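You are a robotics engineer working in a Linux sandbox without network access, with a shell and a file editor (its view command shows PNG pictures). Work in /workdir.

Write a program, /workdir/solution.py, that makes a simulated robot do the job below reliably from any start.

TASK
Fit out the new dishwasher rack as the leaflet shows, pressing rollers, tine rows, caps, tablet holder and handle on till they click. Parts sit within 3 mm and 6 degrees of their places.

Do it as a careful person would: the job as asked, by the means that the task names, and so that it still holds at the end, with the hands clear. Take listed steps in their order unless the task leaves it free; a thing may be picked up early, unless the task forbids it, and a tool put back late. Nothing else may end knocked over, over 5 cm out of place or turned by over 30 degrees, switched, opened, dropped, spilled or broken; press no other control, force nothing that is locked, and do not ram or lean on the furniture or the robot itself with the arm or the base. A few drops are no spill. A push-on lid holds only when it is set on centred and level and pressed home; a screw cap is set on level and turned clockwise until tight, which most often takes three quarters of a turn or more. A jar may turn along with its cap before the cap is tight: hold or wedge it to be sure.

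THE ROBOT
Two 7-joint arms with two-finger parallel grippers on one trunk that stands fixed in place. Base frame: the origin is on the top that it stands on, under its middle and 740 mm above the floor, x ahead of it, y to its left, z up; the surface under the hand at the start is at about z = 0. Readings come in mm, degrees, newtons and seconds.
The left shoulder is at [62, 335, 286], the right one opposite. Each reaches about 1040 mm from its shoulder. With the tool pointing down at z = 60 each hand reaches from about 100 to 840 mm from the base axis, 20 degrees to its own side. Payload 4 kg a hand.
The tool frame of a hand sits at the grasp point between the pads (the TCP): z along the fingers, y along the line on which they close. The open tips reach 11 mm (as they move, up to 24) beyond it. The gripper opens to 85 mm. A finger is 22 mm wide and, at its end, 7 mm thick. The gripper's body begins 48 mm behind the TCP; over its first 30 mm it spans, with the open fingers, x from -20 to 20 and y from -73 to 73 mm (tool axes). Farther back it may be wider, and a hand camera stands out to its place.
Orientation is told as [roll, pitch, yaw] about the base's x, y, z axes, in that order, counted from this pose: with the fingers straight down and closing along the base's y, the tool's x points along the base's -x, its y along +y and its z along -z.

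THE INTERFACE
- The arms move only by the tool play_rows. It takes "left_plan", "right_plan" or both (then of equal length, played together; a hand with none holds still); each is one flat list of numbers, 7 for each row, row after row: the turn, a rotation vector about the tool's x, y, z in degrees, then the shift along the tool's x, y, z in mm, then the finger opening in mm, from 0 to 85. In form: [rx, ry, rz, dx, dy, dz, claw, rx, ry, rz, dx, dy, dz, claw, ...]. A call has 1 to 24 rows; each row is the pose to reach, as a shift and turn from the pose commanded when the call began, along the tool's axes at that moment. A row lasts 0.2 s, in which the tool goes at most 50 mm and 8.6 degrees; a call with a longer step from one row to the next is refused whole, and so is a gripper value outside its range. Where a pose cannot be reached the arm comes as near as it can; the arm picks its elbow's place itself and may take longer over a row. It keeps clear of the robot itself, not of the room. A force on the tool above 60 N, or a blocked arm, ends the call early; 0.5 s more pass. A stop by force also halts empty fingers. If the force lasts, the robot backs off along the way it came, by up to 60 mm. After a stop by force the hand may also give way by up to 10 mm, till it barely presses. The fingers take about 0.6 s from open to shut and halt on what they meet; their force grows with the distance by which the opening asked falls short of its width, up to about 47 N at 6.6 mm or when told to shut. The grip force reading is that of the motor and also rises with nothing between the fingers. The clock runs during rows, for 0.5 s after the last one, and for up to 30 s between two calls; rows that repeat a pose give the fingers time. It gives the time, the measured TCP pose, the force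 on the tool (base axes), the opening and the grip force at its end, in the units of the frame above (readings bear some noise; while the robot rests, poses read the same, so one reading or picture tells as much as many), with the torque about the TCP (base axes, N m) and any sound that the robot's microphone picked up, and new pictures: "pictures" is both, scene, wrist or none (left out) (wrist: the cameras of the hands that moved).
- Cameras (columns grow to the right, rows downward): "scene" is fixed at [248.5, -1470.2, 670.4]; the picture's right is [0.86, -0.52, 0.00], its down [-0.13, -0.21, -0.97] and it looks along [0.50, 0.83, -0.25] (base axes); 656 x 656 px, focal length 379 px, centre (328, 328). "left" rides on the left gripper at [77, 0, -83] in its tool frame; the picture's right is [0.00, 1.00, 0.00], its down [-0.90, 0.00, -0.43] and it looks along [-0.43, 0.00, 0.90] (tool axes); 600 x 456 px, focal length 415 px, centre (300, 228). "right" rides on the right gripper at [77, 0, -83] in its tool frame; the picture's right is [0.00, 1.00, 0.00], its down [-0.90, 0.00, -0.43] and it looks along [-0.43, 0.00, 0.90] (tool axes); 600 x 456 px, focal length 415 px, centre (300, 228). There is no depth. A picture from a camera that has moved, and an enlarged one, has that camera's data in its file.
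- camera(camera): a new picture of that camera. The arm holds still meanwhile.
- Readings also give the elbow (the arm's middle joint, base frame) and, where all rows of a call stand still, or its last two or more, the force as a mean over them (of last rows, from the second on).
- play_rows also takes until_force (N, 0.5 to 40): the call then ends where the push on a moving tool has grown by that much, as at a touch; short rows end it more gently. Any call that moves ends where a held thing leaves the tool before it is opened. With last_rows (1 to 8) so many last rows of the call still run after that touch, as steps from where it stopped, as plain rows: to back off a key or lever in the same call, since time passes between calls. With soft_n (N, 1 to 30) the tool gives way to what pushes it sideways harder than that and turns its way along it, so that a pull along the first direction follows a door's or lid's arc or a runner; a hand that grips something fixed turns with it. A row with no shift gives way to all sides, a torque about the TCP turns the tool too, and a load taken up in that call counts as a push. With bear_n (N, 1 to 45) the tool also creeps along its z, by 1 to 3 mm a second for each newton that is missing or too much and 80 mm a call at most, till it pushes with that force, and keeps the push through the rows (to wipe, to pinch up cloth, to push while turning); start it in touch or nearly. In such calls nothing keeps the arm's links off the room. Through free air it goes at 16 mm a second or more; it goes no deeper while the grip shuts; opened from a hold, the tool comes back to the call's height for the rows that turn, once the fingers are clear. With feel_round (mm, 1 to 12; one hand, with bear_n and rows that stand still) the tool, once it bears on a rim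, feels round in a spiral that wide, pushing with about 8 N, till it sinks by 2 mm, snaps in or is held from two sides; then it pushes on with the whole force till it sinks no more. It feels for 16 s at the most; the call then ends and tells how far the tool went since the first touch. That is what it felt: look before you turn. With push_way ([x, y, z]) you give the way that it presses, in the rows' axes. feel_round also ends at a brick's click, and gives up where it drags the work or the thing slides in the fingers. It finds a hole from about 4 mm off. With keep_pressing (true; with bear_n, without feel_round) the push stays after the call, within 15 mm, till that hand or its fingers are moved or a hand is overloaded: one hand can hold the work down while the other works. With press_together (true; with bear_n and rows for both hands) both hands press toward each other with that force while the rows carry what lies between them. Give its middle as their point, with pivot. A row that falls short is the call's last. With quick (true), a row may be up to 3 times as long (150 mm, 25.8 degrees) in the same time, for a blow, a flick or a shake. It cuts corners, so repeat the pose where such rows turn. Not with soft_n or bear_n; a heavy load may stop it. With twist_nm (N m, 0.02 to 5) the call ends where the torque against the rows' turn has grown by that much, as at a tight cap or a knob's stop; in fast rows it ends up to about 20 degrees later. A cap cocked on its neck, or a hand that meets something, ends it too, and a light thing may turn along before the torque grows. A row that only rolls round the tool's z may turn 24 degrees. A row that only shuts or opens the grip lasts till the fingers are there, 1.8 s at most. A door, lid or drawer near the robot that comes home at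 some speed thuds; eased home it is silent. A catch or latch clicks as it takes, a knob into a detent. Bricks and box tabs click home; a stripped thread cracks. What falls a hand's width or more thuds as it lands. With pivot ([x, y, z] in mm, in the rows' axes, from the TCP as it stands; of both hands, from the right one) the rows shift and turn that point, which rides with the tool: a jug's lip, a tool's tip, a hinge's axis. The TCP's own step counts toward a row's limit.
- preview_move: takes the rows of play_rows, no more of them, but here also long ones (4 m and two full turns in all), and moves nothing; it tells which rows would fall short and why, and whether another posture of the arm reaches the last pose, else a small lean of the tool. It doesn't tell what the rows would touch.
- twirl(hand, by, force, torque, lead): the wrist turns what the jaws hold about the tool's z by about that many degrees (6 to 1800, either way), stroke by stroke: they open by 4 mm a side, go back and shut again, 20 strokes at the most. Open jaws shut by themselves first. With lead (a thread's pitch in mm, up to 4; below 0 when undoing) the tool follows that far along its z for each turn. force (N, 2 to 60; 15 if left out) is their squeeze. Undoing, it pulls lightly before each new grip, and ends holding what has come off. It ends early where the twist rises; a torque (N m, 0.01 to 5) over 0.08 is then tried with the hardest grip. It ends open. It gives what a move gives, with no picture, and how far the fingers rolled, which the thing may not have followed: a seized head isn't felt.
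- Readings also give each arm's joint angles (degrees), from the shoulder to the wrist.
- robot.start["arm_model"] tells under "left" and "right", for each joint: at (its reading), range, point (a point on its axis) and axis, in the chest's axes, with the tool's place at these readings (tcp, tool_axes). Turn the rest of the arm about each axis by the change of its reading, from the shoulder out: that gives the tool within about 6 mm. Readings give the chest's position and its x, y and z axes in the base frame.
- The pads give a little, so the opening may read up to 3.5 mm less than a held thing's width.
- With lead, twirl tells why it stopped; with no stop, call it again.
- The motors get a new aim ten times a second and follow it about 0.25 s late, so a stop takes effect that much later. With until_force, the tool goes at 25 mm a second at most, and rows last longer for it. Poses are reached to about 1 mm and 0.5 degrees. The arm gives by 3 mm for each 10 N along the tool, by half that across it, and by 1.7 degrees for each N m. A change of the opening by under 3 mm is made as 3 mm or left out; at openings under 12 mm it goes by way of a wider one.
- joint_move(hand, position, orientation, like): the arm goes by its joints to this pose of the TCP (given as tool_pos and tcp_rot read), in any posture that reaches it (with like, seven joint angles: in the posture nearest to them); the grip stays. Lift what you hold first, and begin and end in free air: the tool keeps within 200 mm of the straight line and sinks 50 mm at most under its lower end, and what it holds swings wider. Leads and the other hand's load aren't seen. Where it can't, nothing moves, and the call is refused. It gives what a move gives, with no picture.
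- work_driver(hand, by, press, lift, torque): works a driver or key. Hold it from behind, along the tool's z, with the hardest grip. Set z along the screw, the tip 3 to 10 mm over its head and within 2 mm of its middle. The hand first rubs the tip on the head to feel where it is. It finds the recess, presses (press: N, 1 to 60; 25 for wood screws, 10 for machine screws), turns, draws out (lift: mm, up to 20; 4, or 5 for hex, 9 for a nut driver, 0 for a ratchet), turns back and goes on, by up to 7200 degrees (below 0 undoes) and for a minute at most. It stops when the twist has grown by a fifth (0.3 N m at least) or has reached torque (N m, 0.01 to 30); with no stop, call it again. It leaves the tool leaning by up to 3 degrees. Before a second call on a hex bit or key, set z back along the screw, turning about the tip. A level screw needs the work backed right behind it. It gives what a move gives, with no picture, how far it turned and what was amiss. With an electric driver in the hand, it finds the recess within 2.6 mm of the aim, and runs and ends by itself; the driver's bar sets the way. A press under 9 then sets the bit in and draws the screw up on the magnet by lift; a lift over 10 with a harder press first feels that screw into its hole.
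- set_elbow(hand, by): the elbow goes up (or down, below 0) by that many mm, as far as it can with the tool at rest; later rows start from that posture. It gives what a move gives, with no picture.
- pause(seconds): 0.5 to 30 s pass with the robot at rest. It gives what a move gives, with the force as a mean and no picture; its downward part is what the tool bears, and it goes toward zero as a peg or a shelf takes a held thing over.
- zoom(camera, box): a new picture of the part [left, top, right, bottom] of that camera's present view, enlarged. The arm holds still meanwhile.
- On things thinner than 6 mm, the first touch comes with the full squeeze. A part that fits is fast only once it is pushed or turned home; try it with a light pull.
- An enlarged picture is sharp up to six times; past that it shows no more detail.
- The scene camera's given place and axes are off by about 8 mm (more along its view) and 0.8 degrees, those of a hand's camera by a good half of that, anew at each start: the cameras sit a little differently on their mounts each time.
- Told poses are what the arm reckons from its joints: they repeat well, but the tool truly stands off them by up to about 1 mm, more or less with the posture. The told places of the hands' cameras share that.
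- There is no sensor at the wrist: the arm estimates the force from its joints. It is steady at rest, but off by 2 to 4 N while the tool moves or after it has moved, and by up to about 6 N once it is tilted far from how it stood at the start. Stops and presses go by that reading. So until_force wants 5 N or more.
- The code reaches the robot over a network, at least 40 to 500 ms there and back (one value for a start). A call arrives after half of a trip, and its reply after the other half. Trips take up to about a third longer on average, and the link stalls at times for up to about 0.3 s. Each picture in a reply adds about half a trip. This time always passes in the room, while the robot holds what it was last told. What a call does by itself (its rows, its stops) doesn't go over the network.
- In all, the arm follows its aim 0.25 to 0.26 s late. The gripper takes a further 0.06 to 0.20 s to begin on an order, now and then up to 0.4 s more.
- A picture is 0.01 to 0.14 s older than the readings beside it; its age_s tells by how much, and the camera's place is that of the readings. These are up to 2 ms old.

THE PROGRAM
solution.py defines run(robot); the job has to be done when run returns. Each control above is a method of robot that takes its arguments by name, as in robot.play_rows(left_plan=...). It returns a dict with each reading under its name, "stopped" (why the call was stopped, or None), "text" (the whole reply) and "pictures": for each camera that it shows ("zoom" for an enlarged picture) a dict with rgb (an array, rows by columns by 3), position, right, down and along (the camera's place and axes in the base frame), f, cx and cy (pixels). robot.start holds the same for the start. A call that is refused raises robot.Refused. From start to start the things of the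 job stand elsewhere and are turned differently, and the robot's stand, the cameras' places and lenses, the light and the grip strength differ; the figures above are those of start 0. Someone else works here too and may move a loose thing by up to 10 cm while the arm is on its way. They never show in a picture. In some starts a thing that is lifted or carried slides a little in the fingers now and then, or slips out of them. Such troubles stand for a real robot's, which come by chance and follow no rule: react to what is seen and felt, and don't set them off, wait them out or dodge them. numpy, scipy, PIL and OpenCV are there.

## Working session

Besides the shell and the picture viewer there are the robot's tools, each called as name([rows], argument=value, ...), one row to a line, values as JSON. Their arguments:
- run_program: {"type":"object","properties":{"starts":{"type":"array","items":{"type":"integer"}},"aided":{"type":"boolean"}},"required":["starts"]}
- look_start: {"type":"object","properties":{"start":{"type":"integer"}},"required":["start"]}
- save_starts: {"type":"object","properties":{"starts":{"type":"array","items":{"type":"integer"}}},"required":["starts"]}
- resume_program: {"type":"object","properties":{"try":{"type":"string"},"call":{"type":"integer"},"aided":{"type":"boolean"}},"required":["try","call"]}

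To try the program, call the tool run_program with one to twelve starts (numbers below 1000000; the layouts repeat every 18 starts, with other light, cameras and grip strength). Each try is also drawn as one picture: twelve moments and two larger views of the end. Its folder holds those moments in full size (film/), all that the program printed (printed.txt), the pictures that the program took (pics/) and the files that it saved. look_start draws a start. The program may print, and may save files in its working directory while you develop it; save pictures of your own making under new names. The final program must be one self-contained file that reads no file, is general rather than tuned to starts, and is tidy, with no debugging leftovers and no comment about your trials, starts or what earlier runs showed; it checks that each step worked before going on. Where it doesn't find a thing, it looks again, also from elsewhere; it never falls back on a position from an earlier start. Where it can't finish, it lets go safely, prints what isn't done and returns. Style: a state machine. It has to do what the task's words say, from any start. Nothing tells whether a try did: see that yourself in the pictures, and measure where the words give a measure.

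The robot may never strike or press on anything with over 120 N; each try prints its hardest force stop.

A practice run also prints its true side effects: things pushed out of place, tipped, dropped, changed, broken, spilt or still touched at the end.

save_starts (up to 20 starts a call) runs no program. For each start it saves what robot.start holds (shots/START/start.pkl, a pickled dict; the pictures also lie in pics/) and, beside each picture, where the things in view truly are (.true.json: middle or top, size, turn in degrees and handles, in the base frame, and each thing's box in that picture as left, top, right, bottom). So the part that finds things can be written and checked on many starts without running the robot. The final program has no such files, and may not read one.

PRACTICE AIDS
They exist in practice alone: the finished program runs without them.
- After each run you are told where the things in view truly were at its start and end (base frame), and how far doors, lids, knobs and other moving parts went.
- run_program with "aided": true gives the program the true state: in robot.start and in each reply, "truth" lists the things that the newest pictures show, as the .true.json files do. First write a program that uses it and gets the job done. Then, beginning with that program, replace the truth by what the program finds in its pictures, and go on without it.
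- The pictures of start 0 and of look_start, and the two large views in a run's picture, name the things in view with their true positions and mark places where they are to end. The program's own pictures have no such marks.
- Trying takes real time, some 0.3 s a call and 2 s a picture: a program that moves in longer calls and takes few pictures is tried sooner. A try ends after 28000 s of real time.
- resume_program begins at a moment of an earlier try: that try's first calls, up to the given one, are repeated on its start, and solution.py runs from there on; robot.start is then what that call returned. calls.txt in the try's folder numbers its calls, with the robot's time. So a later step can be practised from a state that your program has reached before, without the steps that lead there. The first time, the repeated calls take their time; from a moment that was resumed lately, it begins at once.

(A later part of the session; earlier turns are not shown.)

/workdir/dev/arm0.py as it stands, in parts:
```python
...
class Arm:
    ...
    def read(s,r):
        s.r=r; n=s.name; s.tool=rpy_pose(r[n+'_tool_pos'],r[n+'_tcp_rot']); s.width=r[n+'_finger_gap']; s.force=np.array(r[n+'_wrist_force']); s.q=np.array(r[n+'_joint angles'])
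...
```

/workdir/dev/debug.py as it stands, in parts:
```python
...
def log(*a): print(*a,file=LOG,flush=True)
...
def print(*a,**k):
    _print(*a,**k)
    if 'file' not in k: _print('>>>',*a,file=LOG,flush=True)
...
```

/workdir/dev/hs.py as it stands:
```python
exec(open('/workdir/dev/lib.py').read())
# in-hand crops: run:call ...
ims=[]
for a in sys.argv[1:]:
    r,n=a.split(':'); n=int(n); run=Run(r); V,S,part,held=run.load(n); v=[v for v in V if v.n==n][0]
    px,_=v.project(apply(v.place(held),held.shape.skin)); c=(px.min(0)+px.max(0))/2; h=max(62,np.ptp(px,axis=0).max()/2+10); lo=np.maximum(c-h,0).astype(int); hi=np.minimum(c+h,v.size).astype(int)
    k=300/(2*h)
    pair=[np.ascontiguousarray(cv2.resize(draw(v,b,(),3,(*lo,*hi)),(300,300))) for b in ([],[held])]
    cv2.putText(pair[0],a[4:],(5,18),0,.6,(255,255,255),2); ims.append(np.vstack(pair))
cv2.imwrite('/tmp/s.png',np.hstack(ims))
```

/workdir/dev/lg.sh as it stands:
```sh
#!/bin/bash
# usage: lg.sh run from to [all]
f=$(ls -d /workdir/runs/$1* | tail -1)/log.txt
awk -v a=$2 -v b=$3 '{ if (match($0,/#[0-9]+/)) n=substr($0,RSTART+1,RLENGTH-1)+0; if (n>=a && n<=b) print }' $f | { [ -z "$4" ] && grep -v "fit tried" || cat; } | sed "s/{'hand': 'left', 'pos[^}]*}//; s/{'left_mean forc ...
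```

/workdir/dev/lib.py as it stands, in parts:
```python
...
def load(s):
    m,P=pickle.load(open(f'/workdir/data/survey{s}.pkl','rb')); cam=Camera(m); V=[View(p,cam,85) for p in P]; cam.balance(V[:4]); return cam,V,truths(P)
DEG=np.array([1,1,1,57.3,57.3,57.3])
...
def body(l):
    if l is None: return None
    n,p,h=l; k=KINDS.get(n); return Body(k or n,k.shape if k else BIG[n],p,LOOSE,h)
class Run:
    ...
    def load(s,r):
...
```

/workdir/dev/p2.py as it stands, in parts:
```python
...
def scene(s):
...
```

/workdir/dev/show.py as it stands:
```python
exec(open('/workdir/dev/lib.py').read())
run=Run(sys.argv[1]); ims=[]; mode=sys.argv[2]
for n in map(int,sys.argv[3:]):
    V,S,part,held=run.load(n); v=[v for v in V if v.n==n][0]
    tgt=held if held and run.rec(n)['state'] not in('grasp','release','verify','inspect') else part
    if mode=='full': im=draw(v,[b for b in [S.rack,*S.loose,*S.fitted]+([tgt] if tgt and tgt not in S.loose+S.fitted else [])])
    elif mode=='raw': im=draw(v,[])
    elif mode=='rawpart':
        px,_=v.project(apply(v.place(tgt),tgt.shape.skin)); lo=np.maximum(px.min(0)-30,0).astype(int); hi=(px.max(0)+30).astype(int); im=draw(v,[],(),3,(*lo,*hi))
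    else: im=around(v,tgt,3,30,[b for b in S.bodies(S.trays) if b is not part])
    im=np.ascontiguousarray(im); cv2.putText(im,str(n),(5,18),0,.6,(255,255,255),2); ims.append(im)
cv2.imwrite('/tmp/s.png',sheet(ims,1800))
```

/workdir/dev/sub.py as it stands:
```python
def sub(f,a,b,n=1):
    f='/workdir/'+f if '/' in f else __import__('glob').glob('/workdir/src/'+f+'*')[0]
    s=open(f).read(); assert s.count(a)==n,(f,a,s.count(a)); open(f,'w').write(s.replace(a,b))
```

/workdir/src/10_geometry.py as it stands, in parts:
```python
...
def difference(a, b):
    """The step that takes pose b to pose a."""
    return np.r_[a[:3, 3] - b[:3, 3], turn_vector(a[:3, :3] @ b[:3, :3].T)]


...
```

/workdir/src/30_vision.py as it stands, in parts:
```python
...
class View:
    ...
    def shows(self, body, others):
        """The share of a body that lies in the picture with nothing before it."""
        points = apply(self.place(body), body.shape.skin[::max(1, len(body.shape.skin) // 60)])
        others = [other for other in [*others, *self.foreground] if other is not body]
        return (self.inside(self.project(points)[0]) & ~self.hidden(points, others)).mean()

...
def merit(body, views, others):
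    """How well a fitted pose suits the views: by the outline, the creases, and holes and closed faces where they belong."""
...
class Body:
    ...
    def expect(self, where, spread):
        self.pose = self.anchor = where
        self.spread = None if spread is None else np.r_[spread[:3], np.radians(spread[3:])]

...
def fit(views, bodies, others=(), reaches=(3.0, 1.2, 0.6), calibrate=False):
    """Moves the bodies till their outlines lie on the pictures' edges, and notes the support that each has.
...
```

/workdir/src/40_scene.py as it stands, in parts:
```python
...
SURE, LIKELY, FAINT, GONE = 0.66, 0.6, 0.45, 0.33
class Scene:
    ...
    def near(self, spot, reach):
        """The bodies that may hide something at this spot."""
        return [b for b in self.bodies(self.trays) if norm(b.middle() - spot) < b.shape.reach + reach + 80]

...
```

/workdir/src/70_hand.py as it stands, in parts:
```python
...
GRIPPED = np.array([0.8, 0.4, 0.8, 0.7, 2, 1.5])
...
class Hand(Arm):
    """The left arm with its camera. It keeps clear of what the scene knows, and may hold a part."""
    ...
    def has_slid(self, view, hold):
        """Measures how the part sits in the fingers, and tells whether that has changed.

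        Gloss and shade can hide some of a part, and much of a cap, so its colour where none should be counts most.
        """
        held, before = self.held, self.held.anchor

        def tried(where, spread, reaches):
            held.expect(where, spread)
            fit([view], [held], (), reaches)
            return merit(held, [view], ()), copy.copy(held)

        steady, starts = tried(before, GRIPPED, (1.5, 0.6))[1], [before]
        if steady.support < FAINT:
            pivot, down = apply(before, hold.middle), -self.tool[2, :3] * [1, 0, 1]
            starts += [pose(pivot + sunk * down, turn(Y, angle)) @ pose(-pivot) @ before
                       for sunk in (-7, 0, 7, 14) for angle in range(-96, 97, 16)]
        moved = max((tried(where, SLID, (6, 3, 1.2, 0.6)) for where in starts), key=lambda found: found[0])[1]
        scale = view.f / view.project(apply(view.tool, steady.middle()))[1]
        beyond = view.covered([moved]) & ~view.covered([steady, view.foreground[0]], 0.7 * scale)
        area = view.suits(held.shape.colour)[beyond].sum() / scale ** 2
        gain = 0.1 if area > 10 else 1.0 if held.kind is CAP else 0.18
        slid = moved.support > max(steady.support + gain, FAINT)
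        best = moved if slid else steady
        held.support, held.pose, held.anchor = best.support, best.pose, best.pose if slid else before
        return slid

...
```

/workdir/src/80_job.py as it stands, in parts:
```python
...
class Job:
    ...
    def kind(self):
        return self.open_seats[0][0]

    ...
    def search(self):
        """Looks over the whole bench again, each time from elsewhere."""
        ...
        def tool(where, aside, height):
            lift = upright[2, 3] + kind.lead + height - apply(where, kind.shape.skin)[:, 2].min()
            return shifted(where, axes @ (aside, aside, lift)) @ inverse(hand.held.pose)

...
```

View /tmp/s.png

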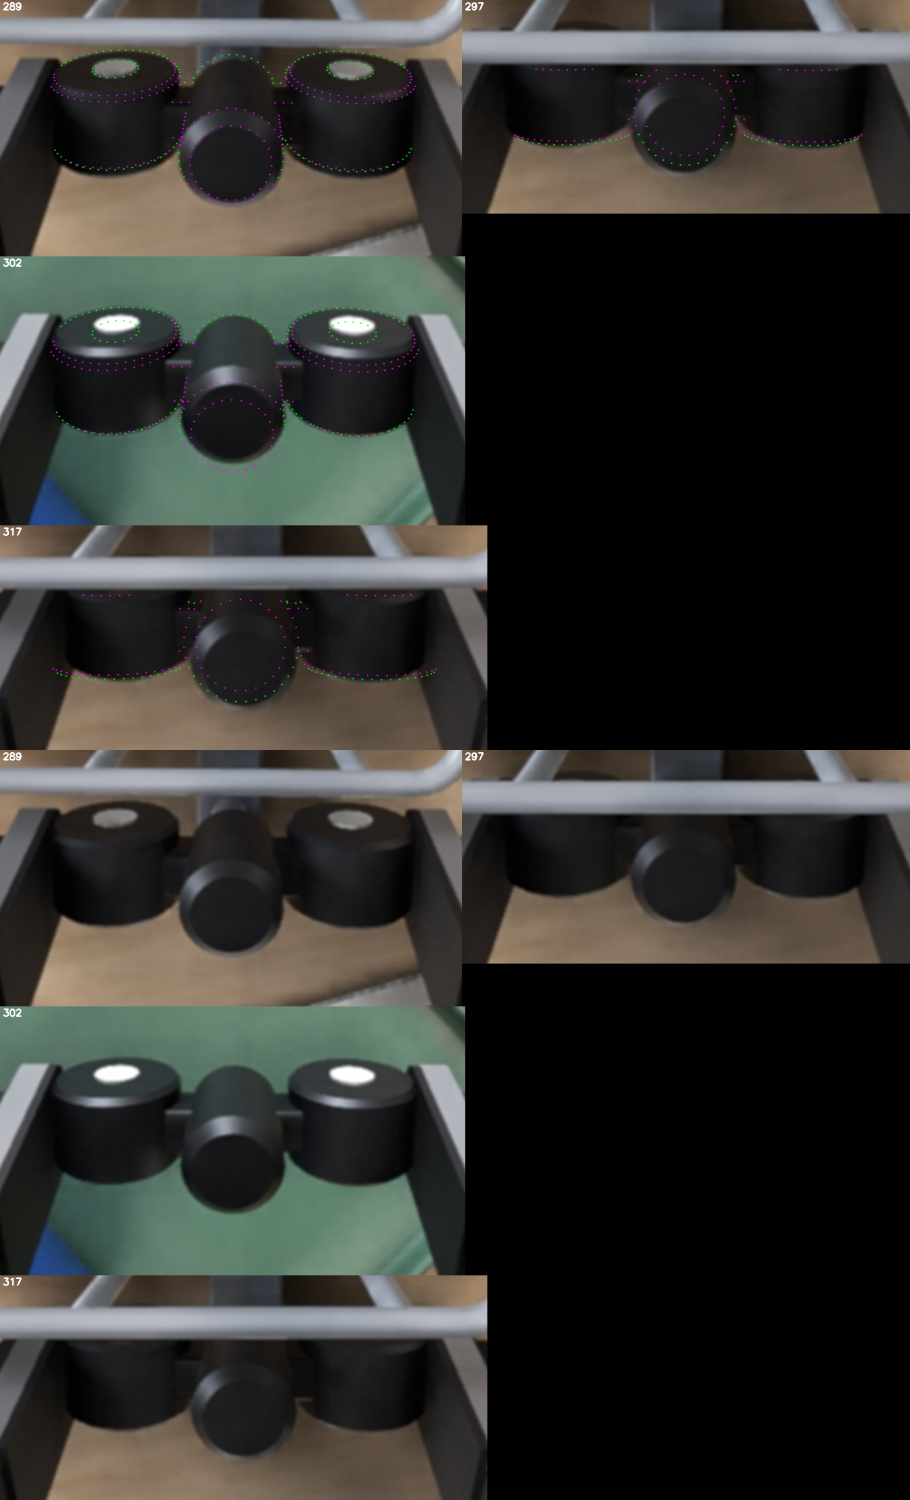

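```bash
cd /workdir && cat > dev/h4.py <<'E'
exec(open('/workdir/dev/lib.py').read())
import re
# replays has_slid on recorded in-hand pictures; prints those where old or new says slid, or support is low
for name in sys.argv[1:]:
    run=Run(name); holds=[]; n=0
    for l in open(run.dir+'/log.txt'):
        m=re.search(r'#(\d+)',l); n=int(m.group(1)) if m else n
        m=re.search(r'plan \S+ h(\d)',l)
        if m: holds.append((n,int(m.group(1))))
    cnt=0
    for prev,r in zip(run.R,run.R[1:]):
        if r['state'] in('carry','align','judge') and r['views'] and prev['held']:
            V,S,part,held=run.load(r); v=V[0]; old=held.pose
            h=Hand.__new__(Hand); h.scene=S; h.tool=v.tool; h.held=body(prev['held']); h.held.expect(h.held.pose,GRIPPED); v.foreground.append(h.held)
            before=h.held.pose; hold=held.kind.holds[[k for c,k in holds if c<=v.n][-1]]
            slid=h.has_slid(v,hold); cnt+=1
            d0,d1=difference(old,before)*DEG,difference(h.held.pose,before)*DEG
            if slid or np.abs(d0[:3]).max()>2.5 or np.abs(d0[3:]).max()>6 or h.held.support<.45:
                print(name,v.n,r['state'],held.kind.name,'old',d0[[0,2,4]].round(1),'new',slid,d1[[0,2,4]].round(1),'%.2f'%h.held.support,flush=True)
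    print(name,cnt,'views')
E
python3 - <<'E'
exec(open('dev/sub.py').read())
sub('70','''        held, before = self.held, self.held.anchor

        def tried(where, spread, reaches):
            held.expect(where, spread)
            fit([view], [held], (), reaches)
            return merit(held, [view], ()), copy.copy(held)
''','''        held, before, others = self.held, self.held.anchor, self.scene.near(self.tool[:3, 3], 0)

        def tried(where, spread, reaches):
            held.expect(where, spread)
            fit([view], [held], others, reaches)
            return merit(held, [view], others), copy.copy(held)
''')
sub('70','''        slid = moved.support > max(steady.support + gain, FAINT)
''','''        slid = moved.support > max(steady.support + gain, FAINT) and moved.support * moved.seen > 0.9 * steady.support * steady.seen
''')
E
(python3 dev/h4.py 031_start19 031_start22 031_start26 031_start28 > /tmp/a.txt 2>&1 &  python3 dev/h4.py 031_start29 031_start32 031_start33 031_start35 > /tmp/b.txt 2>&1; wait); cat /tmp/a.txt /tmp/b.txt
```

```text
031_start19 189 carry roller clip old [0.8 0.3 1.4] new True [0.8 0.3 1.4] 0.85
031_start19 829 judge prong cap old [-0.1  0.1 -1.2] new False [0. 0. 0.] 0.00
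031_start19 1308 judge cutlery divider old [ 0.1 -0.3 -0.1] new True [-21.2  -7.1 -17.6] 0.49
031_start19 70 views
031_start22 268 judge roller clip old [ -7.6  -0.5 -15.4] new True [-3.5 -1.1 -8. ] 0.88
031_start22 731 judge prong cap old [-0.  -0.3 -4.9] new False [-0.1  0.1  0.7] 0.43
031_start22 1134 judge cutlery divider old [ 0.  -0.5 -0.2] new False [ 0.  -0.5 -0.1] 0.00
031_start22 56 views
031_start26 1097 carry tablet holder old [ 0.2 -2.7 -0.3] new False [ 0.2 -2.7 -0.3] 0.92
031_start26 1217 judge cutlery divider old [-0.2 -1.1 -0.9] new True [ 16.8 -10.1   9. ] 0.50
031_start26 57 views
031_start28 163 carry roller clip old [2.4 0.9 3.1] new True [2.4 0.9 3.1] 0.86
031_start28 1139 judge cutlery divider old [-0.2 -0.  -0.2] new False [ 0.  -0.2 -0. ] 0.00
031_start28 59 views
031_start29 281 carry roller clip old [-0.8 -2.8 -2.2] new True [-0.8 -2.8 -2.2] 0.71
031_start29 718 judge prong cap old [-0.8  0.7  3.7] new False [ 1.   0.8 -1.2] 0.01
031_start29 1080 judge cutlery divider old [-26.   -3.2 -25.1] new False [ 0.  -0.3 -0.3] 0.00
031_start29 1113 judge cutlery divider old [36.6  3.4 35.4] new True [ 6.1 -5.3  1.6] 0.66
031_start29 1154 judge cutlery divider old [-29.3  -9.2 -32.4] new False [-0.  -0.3 -0.2] 0.00
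031_start29 1193 judge cutlery divider old [-29.2  -9.6 -32.6] new True [-37.    4.2 -32.7] 0.49
031_start29 1236 judge cutlery divider old [-29.1  -9.8 -32.5] new False [-0.  -0.2 -0.1] 0.00
031_start29 1295 judge cutlery divider old [-1.1 -1.2 -2.1] new False [ 0.  -0.2  0.3] 0.00
031_start29 76 views
031_start32 217 judge roller clip old [0.6 0.4 4.2] new False [0. 0. 0.] 0.00
031_start32 1067 judge cutlery divider old [-0.1 -0.5 -0.3] new False [ 0.  -0.2 -0. ] 0.25
031_start32 53 views
031_start33 759 judge prong cap old [-0.6 -0.7 -5.4] new True [10.4 -4.3 47.2] 0.65
031_start33 1138 judge cutlery divider old [-0.5  0.1 -0.2] new True [-33.6 -18.9 -30.4] 0.48
031_start33 59 views
031_start35 297 judge roller clip old [ -9.3   0.  -18.2] new False [-1.7 -0.9 -3. ] 0.92
031_start35 302 carry roller clip old [10.  -0.8 23.1] new True [10.  -0.8 23.1] 0.73
031_start35 317 judge roller clip old [ -0.7  -7.8 -17.4] new False [-1.6  0.5 -1.8] 0.92
031_start35 323 carry roller clip old [ 2.3  6.5 17.7] new True [ 2.3  6.5 17.7] 0.73
031_start35 342 judge roller clip old [ -2.1  -6.8 -17.5] new False [-2.4  1.1 -1.6] 0.89
031_start35 349 carry roller clip old [ 2.3  6.5 17.8] new True [ 2.5  6.3 17.8] 0.74
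031_start35 367 judge roller clip old [ -2.9  -7.9 -18.7] new False [-1.8  0.8  0. ] 0.73
031_start35 374 carry roller clip old [ 3.4  6.8 19.8] new True [ 3.4  6.8 19.8] 0.71
031_start35 1287 judge cutlery divider old [-0.2 -0.2 -0.3] new False [ 0.  -0.2 -0. ] 0.00
031_start35 77 views
```

```bash
cd /workdir && python3 dev/hs.py 031_start19:829 031_start22:731 031_start29:718 031_start33:759 031_start32:217 031_start22:268
```

```text
(no output)
```

View /tmp/s.png

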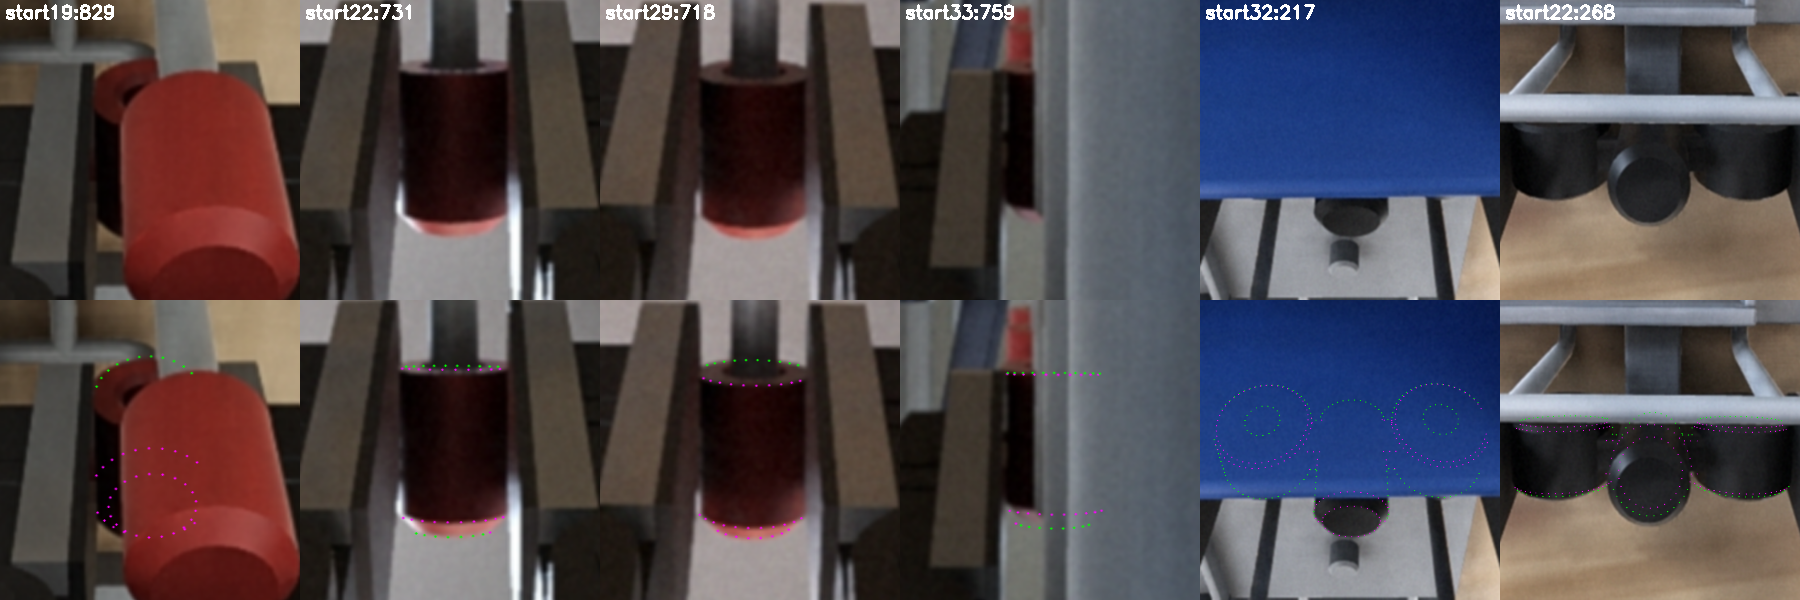

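```bash
cd /workdir && python3 - <<'E'
exec(open('dev/sub.py').read())
sub('70','''        held, before, others = self.held, self.held.anchor, self.scene.near(self.tool[:3, 3], 0)

''','''        held, before, others = self.held, self.held.anchor, self.scene.near(self.tool[:3, 3], 0)
        if view.shows(held, others) < 0.4 * view.shows(held, ()):
            held.support = FAINT
            return False

''')
E
(python3 dev/h4.py 031_start19 031_start22 031_start26 031_start28 028_start0 028_start2 > /tmp/a.txt 2>&1 &  python3 dev/h4.py 031_start29 031_start32 031_start33 031_start35 028_start6 028_start7 > /tmp/b.txt 2>&1; wait); cat /tmp/a.txt /tmp/b.txt | grep -v "028.*views"; dev/lg.sh 031_start33 1198 1236 | grep -v "join\|camera" | cut -c1-120
```

```text
031_start19 189 carry roller clip old [0.8 0.3 1.4] new True [0.8 0.3 1.4] 0.85
031_start19 70 views
031_start22 268 judge roller clip old [ -7.6  -0.5 -15.4] new True [-3.5 -1.1 -8. ] 0.88
031_start22 731 judge prong cap old [-0.  -0.3 -4.9] new False [-0.1  0.1  0.7] 0.43
031_start22 56 views
031_start26 1097 carry tablet holder old [ 0.2 -2.7 -0.3] new False [ 0.2 -2.7 -0.3] 0.92
031_start26 57 views
031_start28 163 carry roller clip old [2.4 0.9 3.1] new True [2.4 0.9 3.1] 0.86
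031_start28 59 views
Traceback (most recent call last):
  File "/workdir/dev/h4.py", line 13, in <module>
    V,S,part,held=run.load(r); v=V[0]; old=held.pose
                  ~~~~~~~~^^^
  File "<string>", line 33, in load
KeyError: 47
031_start29 281 carry roller clip old [-0.8 -2.8 -2.2] new True [-0.8 -2.8 -2.2] 0.71
031_start29 718 judge prong cap old [-0.8  0.7  3.7] new False [ 1.   0.8 -1.2] 0.01
031_start29 1080 judge cutlery divider old [-26.   -3.2 -25.1] new False [0. 0. 0.] 0.45
031_start29 1113 judge cutlery divider old [36.6  3.4 35.4] new True [ 6.1 -5.3  1.6] 0.66
031_start29 1154 judge cutlery divider old [-29.3  -9.2 -32.4] new False [0. 0. 0.] 0.45
031_start29 1193 judge cutlery divider old [-29.2  -9.6 -32.6] new False [0. 0. 0.] 0.45
031_start29 1236 judge cutlery divider old [-29.1  -9.8 -32.5] new False [0. 0. 0.] 0.45
031_start29 76 views
031_start32 53 views
031_start33 59 views
031_start35 297 judge roller clip old [ -9.3   0.  -18.2] new False [-1.7 -0.9 -3. ] 0.92
031_start35 302 carry roller clip old [10.  -0.8 23.1] new True [10.  -0.8 23.1] 0.73
031_start35 317 judge roller clip old [ -0.7  -7.8 -17.4] new False [-1.6  0.5 -1.8] 0.92
031_start35 323 carry roller clip old [ 2.3  6.5 17.7] new True [ 2.3  6.5 17.7] 0.73
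031_start35 342 judge roller clip old [ -2.1  -6.8 -17.5] new False [-2.4  1.1 -1.6] 0.89
031_start35 349 carry roller clip old [ 2.3  6.5 17.8] new True [ 2.5  6.3 17.8] 0.74
031_start35 367 judge roller clip old [ -2.9  -7.9 -18.7] new False [-1.8  0.8  0. ] 0.73
031_start35 374 carry roller clip old [ 3.4  6.8 19.8] new True [ 3.4  6.8 19.8] 0.71
031_start35 77 views
Traceback (most recent call last):
  File "/workdir/dev/h4.py", line 13, in <module>
    V,S,part,held=run.load(r); v=V[0]; old=held.pose
                  ~~~~~~~~^^^
  File "<string>", line 33, in load
KeyError: 46
 #1198 play u7 n=8 p[694.1 582. 45.5] F[ 0.5 -1.4 2.7] w85.3/0 
 #1199 play u7 n=8 p[694. 582.4 21.3] F[ 1.9 -0.4 4.4] w85.3/0 
 #1200 play n=2 p[693.9 582.4 20.3] F[ 0.7 -0.6 4.8] w85.3/0 
 #1201 play n=2 p[694.2 582.5 21.4] F[ 0.6 -0.8 4.1] w85.3/0 
 #1202 play n=1 p[694.3 582.4 21.6] F[ 0.7 -0.8 4.4] w84.8/43 
 #1203 play u15 n=4 p[694.5 582.3 36.4] F[ 1.3 -3.2 3.4] w84.8/43 
== carry #1203 t=2254 cpu=140
 #1204 play n=4 p[694. 582.3 139. ] F[ 3.4 -1.9 4.3] w84.8/43 
 #1208 play u7 n=5 p[541.8 324. 101.1] F[-0.8 -3.2 3.8] w84.8/43 
 fit held handle sup 0.97 n88 d[-0.7 0.2 0.5 -0.9 -1.1 -0.7] at[-6. 0.1 8. ] 
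 fit follow rack sup 0.86 n220 d[ 1.3 0.2 0.1 0.1 0.1 -0.2] at[468.4 382.1 44.1] 
== align #1209 t=2266 cpu=140
 #1210 play u7 n=5 p[541.7 324.4 83.6] F[-1.3 -1.1 1.1] w84.8/43 
 fit held handle sup 0.97 n88 d[-0.8 0.2 0.5 -1.1 -1.7 -0.8] at[-6. 0.1 7.9] 
 fit follow rack sup 0.86 n222 d[-0.1 0.1 0.3 0.1 0.1 0. ] at[468.3 382.2 44.2] 
== press_on #1211 t=2268 cpu=140
 #1212 play n=2 p[541.9 324.6 79.2] F[-1.2 -0.8 1.9] w84.8/43 
 #1213 play u7 n=11 p[541.9 324.7 74.8] F[-0.7 -1.4 2.7] w84.8/43 TOUCH row 7
 #1214 play n=2 p[541.7 324.6 74.6] F[-2.6 -1.7 5.8] w84.8/43 
 #1215 play n=2 p[541.9 324.3 74.5] F[-5.4 -1.6 10.3] w84.8/43 
 #1216 play n=2 p[542.3 324. 74.4] F[-5.7 -1.7 13.6] w84.8/43 
 #1217 play n=2 p[542.5 323.8 74. ] F[-5. -1. 14.5] w84.8/43 
 #1218 play n=2 p[542.8 323.2 72.8] F[-4.6 -1.8 14.8] w84.8/43 
 #1219 play n=2 p[543.1 322.7 71.6] F[-3.1 -1.3 14.2] w84.8/44 
 #1220 play n=2 p[541.8 324.2 67.9] F[-4. -0.3 12.3] w84.8/43 
 #1221 play n=2 p[541.8 324.2 67.9] F[-3.9 0.8 14.1] w84.8/43 
 #1222 play n=2 p[541.8 324.1 67.8] F[-4.6 0.9 16.1] w84.8/43 
 #1223 play n=2 p[541.8 324.1 67.7] F[-4.8 0.9 18.1] w84.8/43 
 #1224 play n=2 p[541.6 324.1 68. ] F[-2. -1.9 9.4] w84.8/43 
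 #1225 play n=2 p[541.5 324.1 68.2] F[-0.6 -1.7 5.6] w84.8/43 
== judge #1225 t=2284 cpu=140
 fit held handle sup 0.97 n88 d[-0.8 0.5 -0.2 -1.5 -1.6 -0.6] at[-6. 0.3 7.2] 
 fit follow rack sup 0.79 n168 d[ 0.3 -0.2 0.1 0. -0. 0.2] at[468.5 382.1 44.1] 
 off goal j [-0.8 -0.2 1.7 0.3 -0.3 -0.3] 
== release #1226 t=2284 cpu=140
 #1227 play n=1 p[540.3 324.3 67. ] F[-0.6 -1.4 1.5] w85.3/0 
 #1228 play n=5 p[539.9 323.4 91.7] F[ 1.1 -3.6 2.1] w85.3/0 
 #1229 play n=3 p[540.7 325. 127.3] F[-0.2 -0.6 0.8] w85.3/0 
 #1230 play n=1 p[540.6 324.9 127.3] F[-0.2 -0.7 0.8] w85.3/0 
== verify #1230 t=2289 cpu=140
 fit follow rack sup 0.74 n1015 d[-1.3 -1. 0.5 -0.1 -0. -0.2] at[467.1 381.2 44.5] 
 fit verify handle sup 0.13 n108 d[-0.8 -0.6 -2.9 1.9 -2. -0.2] at[548.1 318. 60.1] 
>>> handle: it is not home
 truth tine row [59.1 11. 24.1] 0 mine 3 [10.0, 62.0]
== inspect #1236 t=2301 cpu=141
```

```bash
cd /workdir && dev/lg.sh 031_start19 776 852 all | grep -v "join\|camera\|play n=[1-5] " | cut -c1-170; grep -h "feel_round" runs/031_start19/log.txt | sed -n '1,12p' | sed 's/.*\]} n=2//' | cut -c1-330
```

```text
== inspect #778 t=1532 cpu=104
 #781 play u7 n=8 p[280.2 -23.3 97.6] F[0.4 0.4 0.3] w85.3/0 
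 #786 play u7 n=8 p[316. 29.1 98. ] F[-0.9 1.5 0.8] w85.3/0 
 fit tried prong cap sup 0.17 n81 d[ 3.8 -0.1 0.8 3.4 -2.1 -0.1] at[313.1 -2.6 12.3] z[-0.5 -0.9 -0.1] hol [-9.8 9. ]
 fit tried prong cap sup 0.77 n81 d[ 3.1 2.1 -2.8 4.1 -4. 0.2] at[318.9 -6.2 10.7] z[-0.1 -0.1 1. ] hol [-3. -5.8]
 fit tried prong cap sup 0.78 n85 d[ 1.9 1.3 -2.9 7.4 -11.9 -0.2] at[320.3 -5.1 10.8] z[ 0.2 0.1 -1. ] hol [3.2 4.9]
 fit tried prong cap sup 0.74 n82 d[ -1.2 -3.8 -2.9 -14.2 7.5 -0.4] at[320. -4.7 10.3] z[0.1 0.2 1. ] hol [-2.9 -4.3]
 fit tried prong cap sup 0.79 n88 d[ 0. -0.9 -2.8 -14.9 7.9 -0.1] at[318.7 -6.6 11.1] z[-0.1 -0.3 -1. ] hol [2.9 4.9]
 fit tried prong cap sup 0.82 n80 d[ 6.2 -3. -2.4 7.5 -4.2 -2.7] at[319.5 -5.9 11.3] z[0.5 0.8 0.2] hol [ 1.9 -33.7]
 fit tried prong cap sup 0.78 n84 d[-0. 0.5 -0.1 3.4 -8.5 -0.5] at[320.3 -5.2 10.8] z[ 0.2 0.1 -1. ] hol [3.3 4.8]
 fit tried prong cap sup 0.74 n82 d[-2.1 -1. -0.7 3.8 2.4 1.6] at[318.6 -6.8 10.1] z[-0.2 -0.2 1. ] hol [-3. -5.7]
 fit tried prong cap sup 0.77 n88 d[-1.2 -1.6 0.8 -1.8 1. 0. ] at[318.7 -6.7 11.2] z[-0.1 -0.3 -1. ] hol [2.9 4.9]
 fit tried prong cap sup 0.72 n83 d[ 1.4 1.9 -0.9 0. -0.4 0.1] at[320. -4.7 10.2] z[0.1 0.3 1. ] hol [-2.9 -4.2]
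 fit level prong cap sup 0.77 n81 d[-0. -0. -0. -0.3 0.4 0. ] at[318.9 -6.2 10.7] 
 truth prong cap [-0.1 0.8 -0.3] 90 mine 5 [4.0, 18.0]
== prepare #787 t=1547 cpu=104
 plan S0.2 h0 2d/0>7d/0 g22,22 part-in-tool [ 0. 0. 19.5] pick [319.5 -5.7 29.6] place [379.6 410.4 105.4]
== grasp #787 t=1547 cpu=105
 #790 play u7 n=6 p[318.8 -4.8 89.1] F[-0.5 0.7 1.5] w85.3/0 
 fit grasp prong cap sup 0.81 n41 d[ 0.4 0.2 -0. 1.3 1.9 0.5] at[319.7 -6.3 10.6] 
 #793 play u7 n=8 p[322. -6.3 54.3] F[-0.4 0.7 0.3] w22.4/0 
 #794 play u7 n=8 p[321.4 -6.5 29.5] F[ 0.3 -0.2 0.1] w22.4/0 
 #798 play u15 n=4 p[321. -6.6 44.7] F[0.8 0.3 0.1] w14.0/36 
== carry #798 t=1566 cpu=105
 fit held prong cap sup 0.77 n10 d[-0. 0.2 0.1 0.3 2.9 -0.2] at[-0.6 0.3 19.1] 
 fit follow rack sup 0.88 n394 d[ 0.3 -0.2 -0.1 0.1 -0. -0. ] at[492. 372.1 43.9] 
== align #802 t=1573 cpu=105
 #803 play u7 n=6 p[380.9 411.1 123.7] F[-0.5 -0.3 -1. ] w14.0/35 
 fit held prong cap sup 0.77 n10 d[ 0.1 0.3 -0.1 0.3 3.6 -0.2] at[-0.5 0.3 19. ] 
 fit follow rack sup 0.85 n341 d[-0.3 -0.4 -0.3 0.1 -0. -0. ] at[491.7 371.7 43.7] 
== press_on #804 t=1575 cpu=105
 #807 play u7 n=13 p[380.8 411.4 113.4] F[-0.9 -0.7 1.2] w14.0/36 TOUCH row 7
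== judge #814 t=1588 cpu=105
 fit held prong cap sup 0.69 n11 d[ 0.1 -0. -0.6 -0.5 0. 0.3] at[-0. -0.1 18.4] 
 fit follow rack sup 0.85 n296 d[-0. -0.1 -0.2 0.1 0. -0. ] at[491.7 371.6 43.8] 
 off goal j [ 3.1 1.5 8.7 -3.2 1.7 -0.3] 
== retry #815 t=1588 cpu=105
>>> prong cap: it did not go on its seat
== replan #816 t=1590 cpu=105
== carry #816 t=1590 cpu=106
 #820 play u7 n=2 p[375.7 405.8 143.9] F[ 0.2 0.1 -1.3] w14.0/36 
 fit held prong cap sup 0.71 n11 d[-0.1 -0. -0.3 -0.4 -1.2 0.2] at[ 0. -0.1 18.7] 
 fit follow rack sup 0.83 n491 d[ 0.5 0.8 0.3 0.1 -0.1 0. ] at[492.1 372.4 44.3] 
== align #821 t=1603 cpu=106
 #822 play u7 n=5 p[376.2 407.6 124.1] F[ 0.2 -0.7 -0.3] w14.0/36 
 fit held prong cap sup 0.70 n11 d[-0.1 0.3 -0.1 0.7 -0.4 -0.4] at[-0.1 0.4 18.9] 
 fit follow rack sup 0.84 n403 d[-0. 0.1 0.1 0.1 -0.1 0.1] at[492.1 372.5 44.1] 
== press_on #823 t=1605 cpu=106
 #827 play u7 n=13 p[377.3 406.4 113.7] F[-0.9 -0.9 0.5] w14.0/35 TOUCH row 8
 #828 play {'bear_n': 12.0, 'feel_round': 4.0, 'push_way': [0.12533323356430423, -0.01038921097071889, 0.99206030303592]} n=2 p[370.6 405.7 75.5] F[-0.1 0.4 1.9] w14.0/35
== judge #828 t=1630 cpu=106
 fit held prong cap sup 0.51 n11 d[-0.2 0.3 0.1 0.3 -1.7 -0.1] at[-0. 0.3 19. ] 
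 fit follow rack sup 0.16 n157 d[ 0.9 1.6 0.2 0. 0.1 -0.3] at[493.1 374.1 44.2] 
 fit follow rack sup 0.56 n176 d[ 0.1 0.1 -0.1 -0.1 -0.1 0.1] at[491.5 377.3 43.9] 
 off goal j [ -6.6 -1.3 -29.9 -0.2 0.8 -1.9] 
== retry #829 t=1630 cpu=107
 #830 play n=8 p[370.3 405.6 144. ] F[ 0. 0.1 -0.2] w14.0/36 
>>> prong cap: it did not go on its seat
== put_aside #830 t=1634 cpu=107
== carry #830 t=1634 cpu=107
 #835 play u7 n=14 p[309.5 -0.3 67.9] F[-0.7 -0.7 0.9] w14.0/36 
 fit held prong cap sup 0.68 n11 d[-0.1 0.2 -0.4 -0.1 -0.8 0.1] at[ 0. 0.2 18.6] 
== set_down #836 t=1655 cpu=107
 #837 play u7 n=8 p[309. -1.1 37.1] F[-0.4 -0.1 2.1] w14.0/36 
 #838 play u7 n=5 p[309.7 0.6 32.2] F[-1.2 0.4 -0.2] w14.0/36 
== inspect #842 t=1666 cpu=107
 #845 play u7 n=6 p[341.7 -12.5 100.4] F[-0.8 -0.5 1.5] w85.3/0 
 #850 play u7 n=8 p[275.3 17.3 97. ] F[-2. 1.5 -0.1] w85.3/0 
 fit tried prong cap sup 0.37 n81 d[-3.4 -2.9 -0.6 -4.6 4.9 -0.2] at[307.2 -3.8 13.1] z[0.1 0.1 1. ] hol [-2.7 -2. ]
 fit tried prong cap sup 0.97 n83 d[ 0.6 -0.1 0.1 -0.3 0. -0.2] at[308.3 -1.4 11. ] z[-0. -1. 0.] hol []
 fit tried prong cap sup 0.88 n83 d[ 0.6 0.1 0.1 -0.1 -0. 0.1] at[308.3 -1.2 11. ] z[-0. 1. -0.] hol []
 fit tried prong cap sup 0.97 n83 d[-0.6 -0.1 0.1 -0.4 0. -0.2] at[308.3 -1.4 11.1] z[-0. -1. 0.] hol []
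 fit tried prong cap sup 0.87 n84 d[-0.6 0.1 0.1 -0.1 0. 0.1] at[308.3 -1.2 11. ] z[-0. 1. -0.] hol []
 fit tried prong cap sup 0.45 n86 d[ 1.6 -0.4 -6.9 -0.4 17.7 -3.4] at[305.9 -4.1 6.9] z[-0.4 -0.1 -0.9] hol [5.8 1.4]
 fit tried prong cap sup 0.88 n83 d[ 0.1 0.2 -0.1 0.5 0. 0.4] at[308.3 -1.2 11. ] z[-0. 1. 0.] hol []
 fit tried prong cap sup 0.97 n84 d[ 0. -0.2 -0. -0.4 -0. -0.3] at[308.3 -1.4 11.1] z[-0. -1. 0.] hol []
 fit tried prong cap sup 0.88 n83 d[ 0.1 0.2 -0.1 0.5 0. 0.4] at[308.3 -1.2 11. ] z[-0. 1. 0.] hol []
 fit tried prong cap sup 0.97 n84 d[ 0. -0.2 -0. -0.3 -0. -0.3] at[308.3 -1.4 11.1] z[-0. -1. 0.] hol []
 fit level prong cap sup 0.97 n83 d[-0. -0. -0. -0.1 0. -0. ] at[308.3 -1.4 11.1] 
 fit level prong cap sup 0.97 n83 d[-0. 0. 0.1 -0. 0. -0. ] at[308.3 -1.4 11. ] 
>>> prong cap: it lies otherwise than it seemed
 truth prong cap [ 0.3 -0.4 0. ] 90 mine 90 [3.0, 19.0]
== inspect #851 t=1685 cpu=108
 p[429.4 218.4  27.1] F[-0.3  0.4  1.3] w68.0/44 {'stopped': 'stopped in row 2 (left hand): it sank and bears again, or is held from two sides; the commanded pose is now the measured one', 'the left tool went since the first touch': [-2.3, 0.1, -8.2]}
 p[645.  436.5  30.1] F[-0.9  0.1  3.6] w68.3/44 {'stopped': 'stopped in row 2 (left hand): it sank and bears again, or is held from two sides; the commanded pose is now the measured one', 'the left tool went since the first touch': [-0.9, -0.3, -7.3]}
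 p[370.6 405.7  75.5] F[-0.1  0.4  1.9] w14.0/35 {'stopped': 'stopped in row 2 (left hand): it sank and bears again, or is held from two sides; the commanded pose is now the measured one', 'the left tool went since the first touch': [-6.9, -0.7, -38.4]}
```

```bash
cd /workdir && dev/lg.sh 031_start35 567 643 | grep -v "join\|camera" | awk '/== (align|press_on|judge)/{p=1} /== (retry|release)/{p=0} p' | cut -c1-130; cat runs/0{28,31}_*/log.txt | awk '/plan /{k=""} /fit held/{k=$3} /off goal/{gsub(/[\[\]]/," "); print k,$3,$6}' | sort | awk '{a[$1" "$2]=a[$1" "$2]" "$3} END{for(k in a) print k":"a[k]}'
```

```text
== align #569 t=1108 cpu=67
 #570 play u7 n=10 p[514.4 284.9 74.1] F[-2. -0.3 0.2] w11.9/28 
 fit held tine row sup 0.91 n107 d[ 0.3 -0.3 0.5 0.2 -0.3 0.2] at[ 0.4 -0.2 21.3] 
 fit follow rack sup 0.75 n499 d[-0.3 0.4 -0.1 -0.1 -0.1 0.1] at[510.6 337.2 43.9] 
== press_on #571 t=1112 cpu=67
 #572 play n=3 p[514.3 286.8 69.3] F[-0.1 0.6 0.6] w11.9/28 
 #573 play n=2 p[514.7 286.7 69.4] F[-0.7 0.8 1. ] w11.9/28 
 #574 play n=2 p[514.7 286.7 69.4] F[-0.5 0.7 0.7] w11.9/28 
 #575 play u7 n=11 p[514.3 286.2 63.7] F[-0.1 0.1 1.3] w11.9/28 TOUCH row 8
 #576 play n=2 p[514.5 286. 63.6] F[-1.1 0.3 6.6] w11.9/27 
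 #577 play n=2 p[514.6 286.1 63.5] F[-1.2 -0.3 10. ] w11.9/27 
 #578 play n=2 p[514.6 286.1 63.4] F[-2.8 0. 14.3] w11.9/28 
 #579 play n=2 p[514.6 286. 63.4] F[-2.4 1. 16. ] w11.9/28 
 #580 play n=2 p[514.5 285.8 63.6] F[0.9 0.4 6.4] w11.9/28 
== judge #580 t=1123 cpu=67
 fit held tine row sup 0.90 n110 d[ 0.2 -0.2 0.7 0.2 -0.3 0.2] at[ 0.4 -0.1 21.5] 
 fit follow rack sup 0.74 n441 d[-0.1 -0.1 0. -0.2 -0.2 -0.1] at[510.5 337.1 44.1] 
 off goal j [ 0.6 -0.6 5.9 0.3 0.1 0.1] 
== align #586 t=1131 cpu=68
 #587 play u7 n=10 p[513.1 286.5 74.4] F[-1.6 0.2 1.2] w11.9/28 
 fit held tine row sup 0.89 n110 d[ 0.3 -0.3 0.3 0.4 -0.5 0.1] at[ 0.5 -0.2 21.1] 
 fit follow rack sup 0.78 n502 d[-0.3 0.1 0.2 -0.1 -0.1 0. ] at[509.9 337.3 44.2] 
== press_on #588 t=1134 cpu=68
 #589 play n=3 p[513.5 286.5 69.9] F[-0.6 1.5 0.3] w11.9/28 
 #590 play n=2 p[513.7 286.5 70.1] F[-0.7 1.8 0.4] w11.9/28 
 #591 play n=2 p[513.2 286.5 69. ] F[1. 0.5 0.4] w11.9/28 
 #592 play u7 n=11 p[513.5 286.5 63.7] F[0.2 0.4 1.7] w11.9/28 TOUCH row 7
 #593 play {'bear_n': 12.0, 'feel_round': 4.0, 'push_way': [-0.0, -0.00523596383141958, 0.9999862922474269]} n=2 p[513.1 286.1 63.
 #594 play n=2 p[513.5 286.2 63. ] F[-3.3 0.8 13.4] w11.9/28 
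 #595 play n=2 p[513.5 286.2 63. ] F[-2.5 -0.3 13.5] w11.9/28 
 #596 play n=2 p[513.4 286.2 62.9] F[-2.2 1.1 15.2] w11.9/27 
 #597 play n=2 p[513.3 286.2 63.2] F[0. 0.6 7.2] w11.9/27 
 #598 play n=2 p[512.2 286.8 63.4] F[1.1 0.1 2.1] w11.9/28 
== judge #598 t=1163 cpu=68
 fit held tine row sup 0.92 n111 d[-0.2 -0.4 0.6 0.5 -0.9 0.2] at[ 0.1 -0.2 21.4] 
 fit follow rack sup 0.77 n439 d[-1.2 0.3 0.2 -0.1 -0.1 0.1] at[508.7 337.5 44.2] 
 off goal j [-0. -0. 5.7 0.1 0. -0.1] 
== align #632 t=1240 cpu=70
 #633 play u7 n=10 p[511.7 285.5 78.9] F[-0.4 -0.2 -0.1] w11.9/33 
 fit held tine row sup 0.87 n129 d[ 0. 0.1 -0.3 -0.1 -1.6 -0.1] at[ 0.7 0. 25.9] 
 fit follow rack sup 0.81 n567 d[-0.2 0.1 0.6 -0. -0.1 -0. ] at[507.3 338.1 44.6] 
== press_on #634 t=1243 cpu=70
 #635 play n=2 p[511.9 286.2 75.2] F[0.2 2.5 2.1] w11.9/32 
 #636 play n=2 p[511.9 286.1 75.2] F[0.1 3.7 2.4] w11.9/33 
 #637 play n=2 p[511.8 285.8 75.5] F[-0.2 3.6 3.9] w11.9/33 
 #638 play u7 n=11 p[511.5 285.7 75.3] F[-0.2 3.4 1. ] w11.9/33 TOUCH row 4
 #639 play {'bear_n': 12.0, 'feel_round': 4.0, 'push_way': [-0.02094241988335696, 0.0017449455865458452, 0.9997791607221713]} n=2 
 #640 play n=2 p[511.8 286.6 68.1] F[-4.3 1.7 7.6] w11.9/32 
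 #641 play n=2 p[512. 286.7 67.7] F[-5.7 1.8 13.4] w11.9/33 
 #642 play n=2 p[511.6 286.6 66.9] F[-3.7 2.6 16.2] w11.9/33 {'heard': 'snap'}
 #643 play n=2 p[511.5 286.6 66.9] F[-0.7 1.8 6.6] w11.9/33 
 off goal p [-0.1 0.9 4.4 -0.5 0.2 0.2] snap
prong p: -0. -0. -0. -0.1 -0.1 -0.2 -0.2 -0.2 -0.2 -0.2 -0.2 -0.3 -0.3 -0.8 0. 0. 0.1 0.1 0.1 0.3 0.4 0.4
cutlery j: -0.1 -0.1 -0.2 -0.5 -0.6 -0.6 -0.7 -0.8 -0.9 0.1 0.2 0.2 0.4 0.5 0.5 0.6 0.6 0.8 0.9 0.9 0.9 0.9 1.1 1.7 1.7 34.9 38.7 6.7 6.7 7.6
tine p: -0. -0.1 -0.1 -0.2 -0.2 -0.3 -0.5 0. 0.2 0.3 0.4 0.5 4.4
handle p: 0. 0.6
roller j: -0.7 -1.2 0. 0.3 0.6 0.8 0.8 0.8 0.9 0.9 1. 1.1 1.2 1.3 1.3 1.3 1.3 1.4 1.4 1.4 1.5 1.5 1.7 1.7 1.8 1.8 1.9 1.9 1.9 10.4 10.5 10.8 2. 2.1 2.2 2.3 2.4 2.6 2.7 2.9 6.5 7.2
tablet j: 1.9 4.1 4.6 4.9 4.9 5. 5. 5.1 5.2 5.3 5.5 5.6 5.6 5.7 5.8 5.8 5.8 5.8 6. 6. 6. 6.1 6.1 6.1 6.1 6.1 6.2 6.2 6.2 6.2 6.2 6.3 6.3 6.3 6.4 6.4 6.4 6.4 6.4 6.5 6.5 6.5 6.6 6.6 6.7 6.7 6.7 6.7 6.8 7. 7. 7. 7. 7.1 7.2 7.3 7.4 7.7 7.8 9.9
prong j: -0. -0. -0.6 -29.9 0. 0.2 0.4 0.4 0.5 0.5 0.7 0.7 0.8 0.8 0.8 0.8 0.8 0.9 0.9 0.9 0.9 0.9 1. 1. 1. 1. 1.1 1.1 1.1 1.1 1.1 1.1 1.1 1.2 1.2 1.2 1.2 1.2 1.2 1.3 1.3 1.3 1.3 1.3 1.3 1.3 1.4 1.4 1.4 1.4 1.5 1.5 1.6 1.6 1.7 1.7 1.7 1.7 1.9 2. 2.2 2.5 2.6 8.7
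tine j: 0.4 0.6 0.7 0.7 0.7 0.8 0.8 0.8 0.8 0.9 1. 1. 1. 1. 1. 1.1 1.1 1.1 1.1 1.2 1.2 1.2 1.2 1.3 1.3 1.3 1.3 1.3 1.4 1.4 1.5 1.5 1.5 1.5 1.5 1.6 1.6 1.6 1.7 1.8 1.9 1.9 2.1 5.7 5.9
roller p: -0.1 -0.3 -0.4 -0.4 -0.4 -0.4 -0.5 -0.5 -1.4 0. 0. 0.1 0.1 0.2 0.2 0.2 0.3 0.3 0.4 0.6
handle j: 0.5 0.5 0.7 0.8 1.2 1.4 1.5 1.7 2. 2.3 3.6
```

```bash
cd /workdir && dev/lg.sh 031_start35 643 720 | grep -v "join\|camera\|play n=[1-5] \|play u" | cut -c1-130 | head -40; python3 dev/show.py 031_start35 full 581 599 634
```

```text
 off goal p [-0.1 0.9 4.4 -0.5 0.2 0.2] snap
== release #643 t=1256 cpu=71
== count #647 t=1262 cpu=71
>>> fitted a tine row
 truth tine row [-0.1 -0. 0.6] 0 mine 0 [10.0, 62.0]
== choose #647 t=1262 cpu=71
== inspect #647 t=1262 cpu=71
 fit update prong cap sup 0.57 n40 d[-1.2 1. -1.5 -3. -2.3 -6.5] at[338.3 254.8 4.5] 
 fit level tine row sup 0.94 n760 d[-0. 0. -0. 0. 0. 0.] at[293.7 45.8 12.7] 
 fit level tine row sup 0.93 n762 d[-0. -0. 0. 0. 0.1 -0. ] at[293.7 45.8 12.6] 
 truth tine row [-0.3 -0.2 0.6] 90 mine 90 [4.0, 21.0]
== prepare #655 t=1276 cpu=72
 plan r1:17.2 h2 0u/0>0d/0 g44,44 part-in-tool [-0. 0. 17.2] pick [299.4 39.8 29.7] place [325.7 52.8 28.8]
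== grasp #655 t=1276 cpu=74
 fit grasp tine row sup 0.87 n411 d[0.2 0. 0. 0.4 0.1 0.1] at[293.9 45.8 12.7] 
== carry #667 t=1304 cpu=74
 fit held tine row sup 0.93 n302 d[-1. -0.3 -0.5 0.8 0. -0.1] at[-0.9 7.9 17. ] 
== set_down #671 t=1315 cpu=74
== inspect #677 t=1325 cpu=74
 fit update prong cap sup 0.53 n40 d[ 0.5 -1.9 -0. 0.1 0.1 0.3] at[338.9 253. 4.5] 
 fit level tine row sup 0.93 n759 d[ 0. 0. -0. -0. 0. -0.] at[321.7 44.6 12.6] 
 fit level tine row sup 0.94 n762 d[-0. -0. -0.1 -0.1 0. 0. ] at[321.7 44.5 12.4] 
 truth tine row [-0.3 -0.5 -0.6] 90 mine 90 [4.0, 21.0]
== prepare #686 t=1338 cpu=75
 plan S11.6 h1 52u/0>37d/0 g60,60 part-in-tool [ 2.5 0. 25.1] pick [309. 22.5 25.8] place [485. 270.4 62. ]
== grasp #686 t=1338 cpu=78
 fit grasp tine row sup 0.88 n361 d[-0.1 0.1 0. 0.3 0. 0. ] at[321.7 44.6 12.4] 
== carry #698 t=1365 cpu=78
 fit held tine row sup 0.84 n306 d[-1.4 -0.2 0.2 0.4 -2.4 0.1] at[ 4.4 -0.1 27.8] 
 fit follow rack sup 0.78 n324 d[ 0.5 -0.3 0.1 -0.1 -0. 0. ] at[507.8 337.9 44.1] 
== align #703 t=1378 cpu=78
 fit held tine row sup 0.76 n306 d[-1.4 -0.1 0.1 0.1 -2. 0.1] at[ 4.3 -0. 27.8] 
 fit follow rack sup 0.75 n264 d[-0.4 0.2 0.4 -0.1 -0.1 0.1] at[507.3 338.1 44.4] 
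== press_on #705 t=1381 cpu=78
 #710 play {'bear_n': 12.0, 'feel_round': 4.0, 'push_way': [0.5821229701572894, -2.7755575615628914e-17, 0.8131007610470278]} n=2 
 off goal p [ 0.5 -1.1 -0. -0.5 -0. 0.2] snap
== release #716 t=1411 cpu=79
== count #720 t=1417 cpu=79
>>> fitted a tine row
 truth tine row [2. 0.2 0.5] 0 mine 0 [10.0, 62.0]
```

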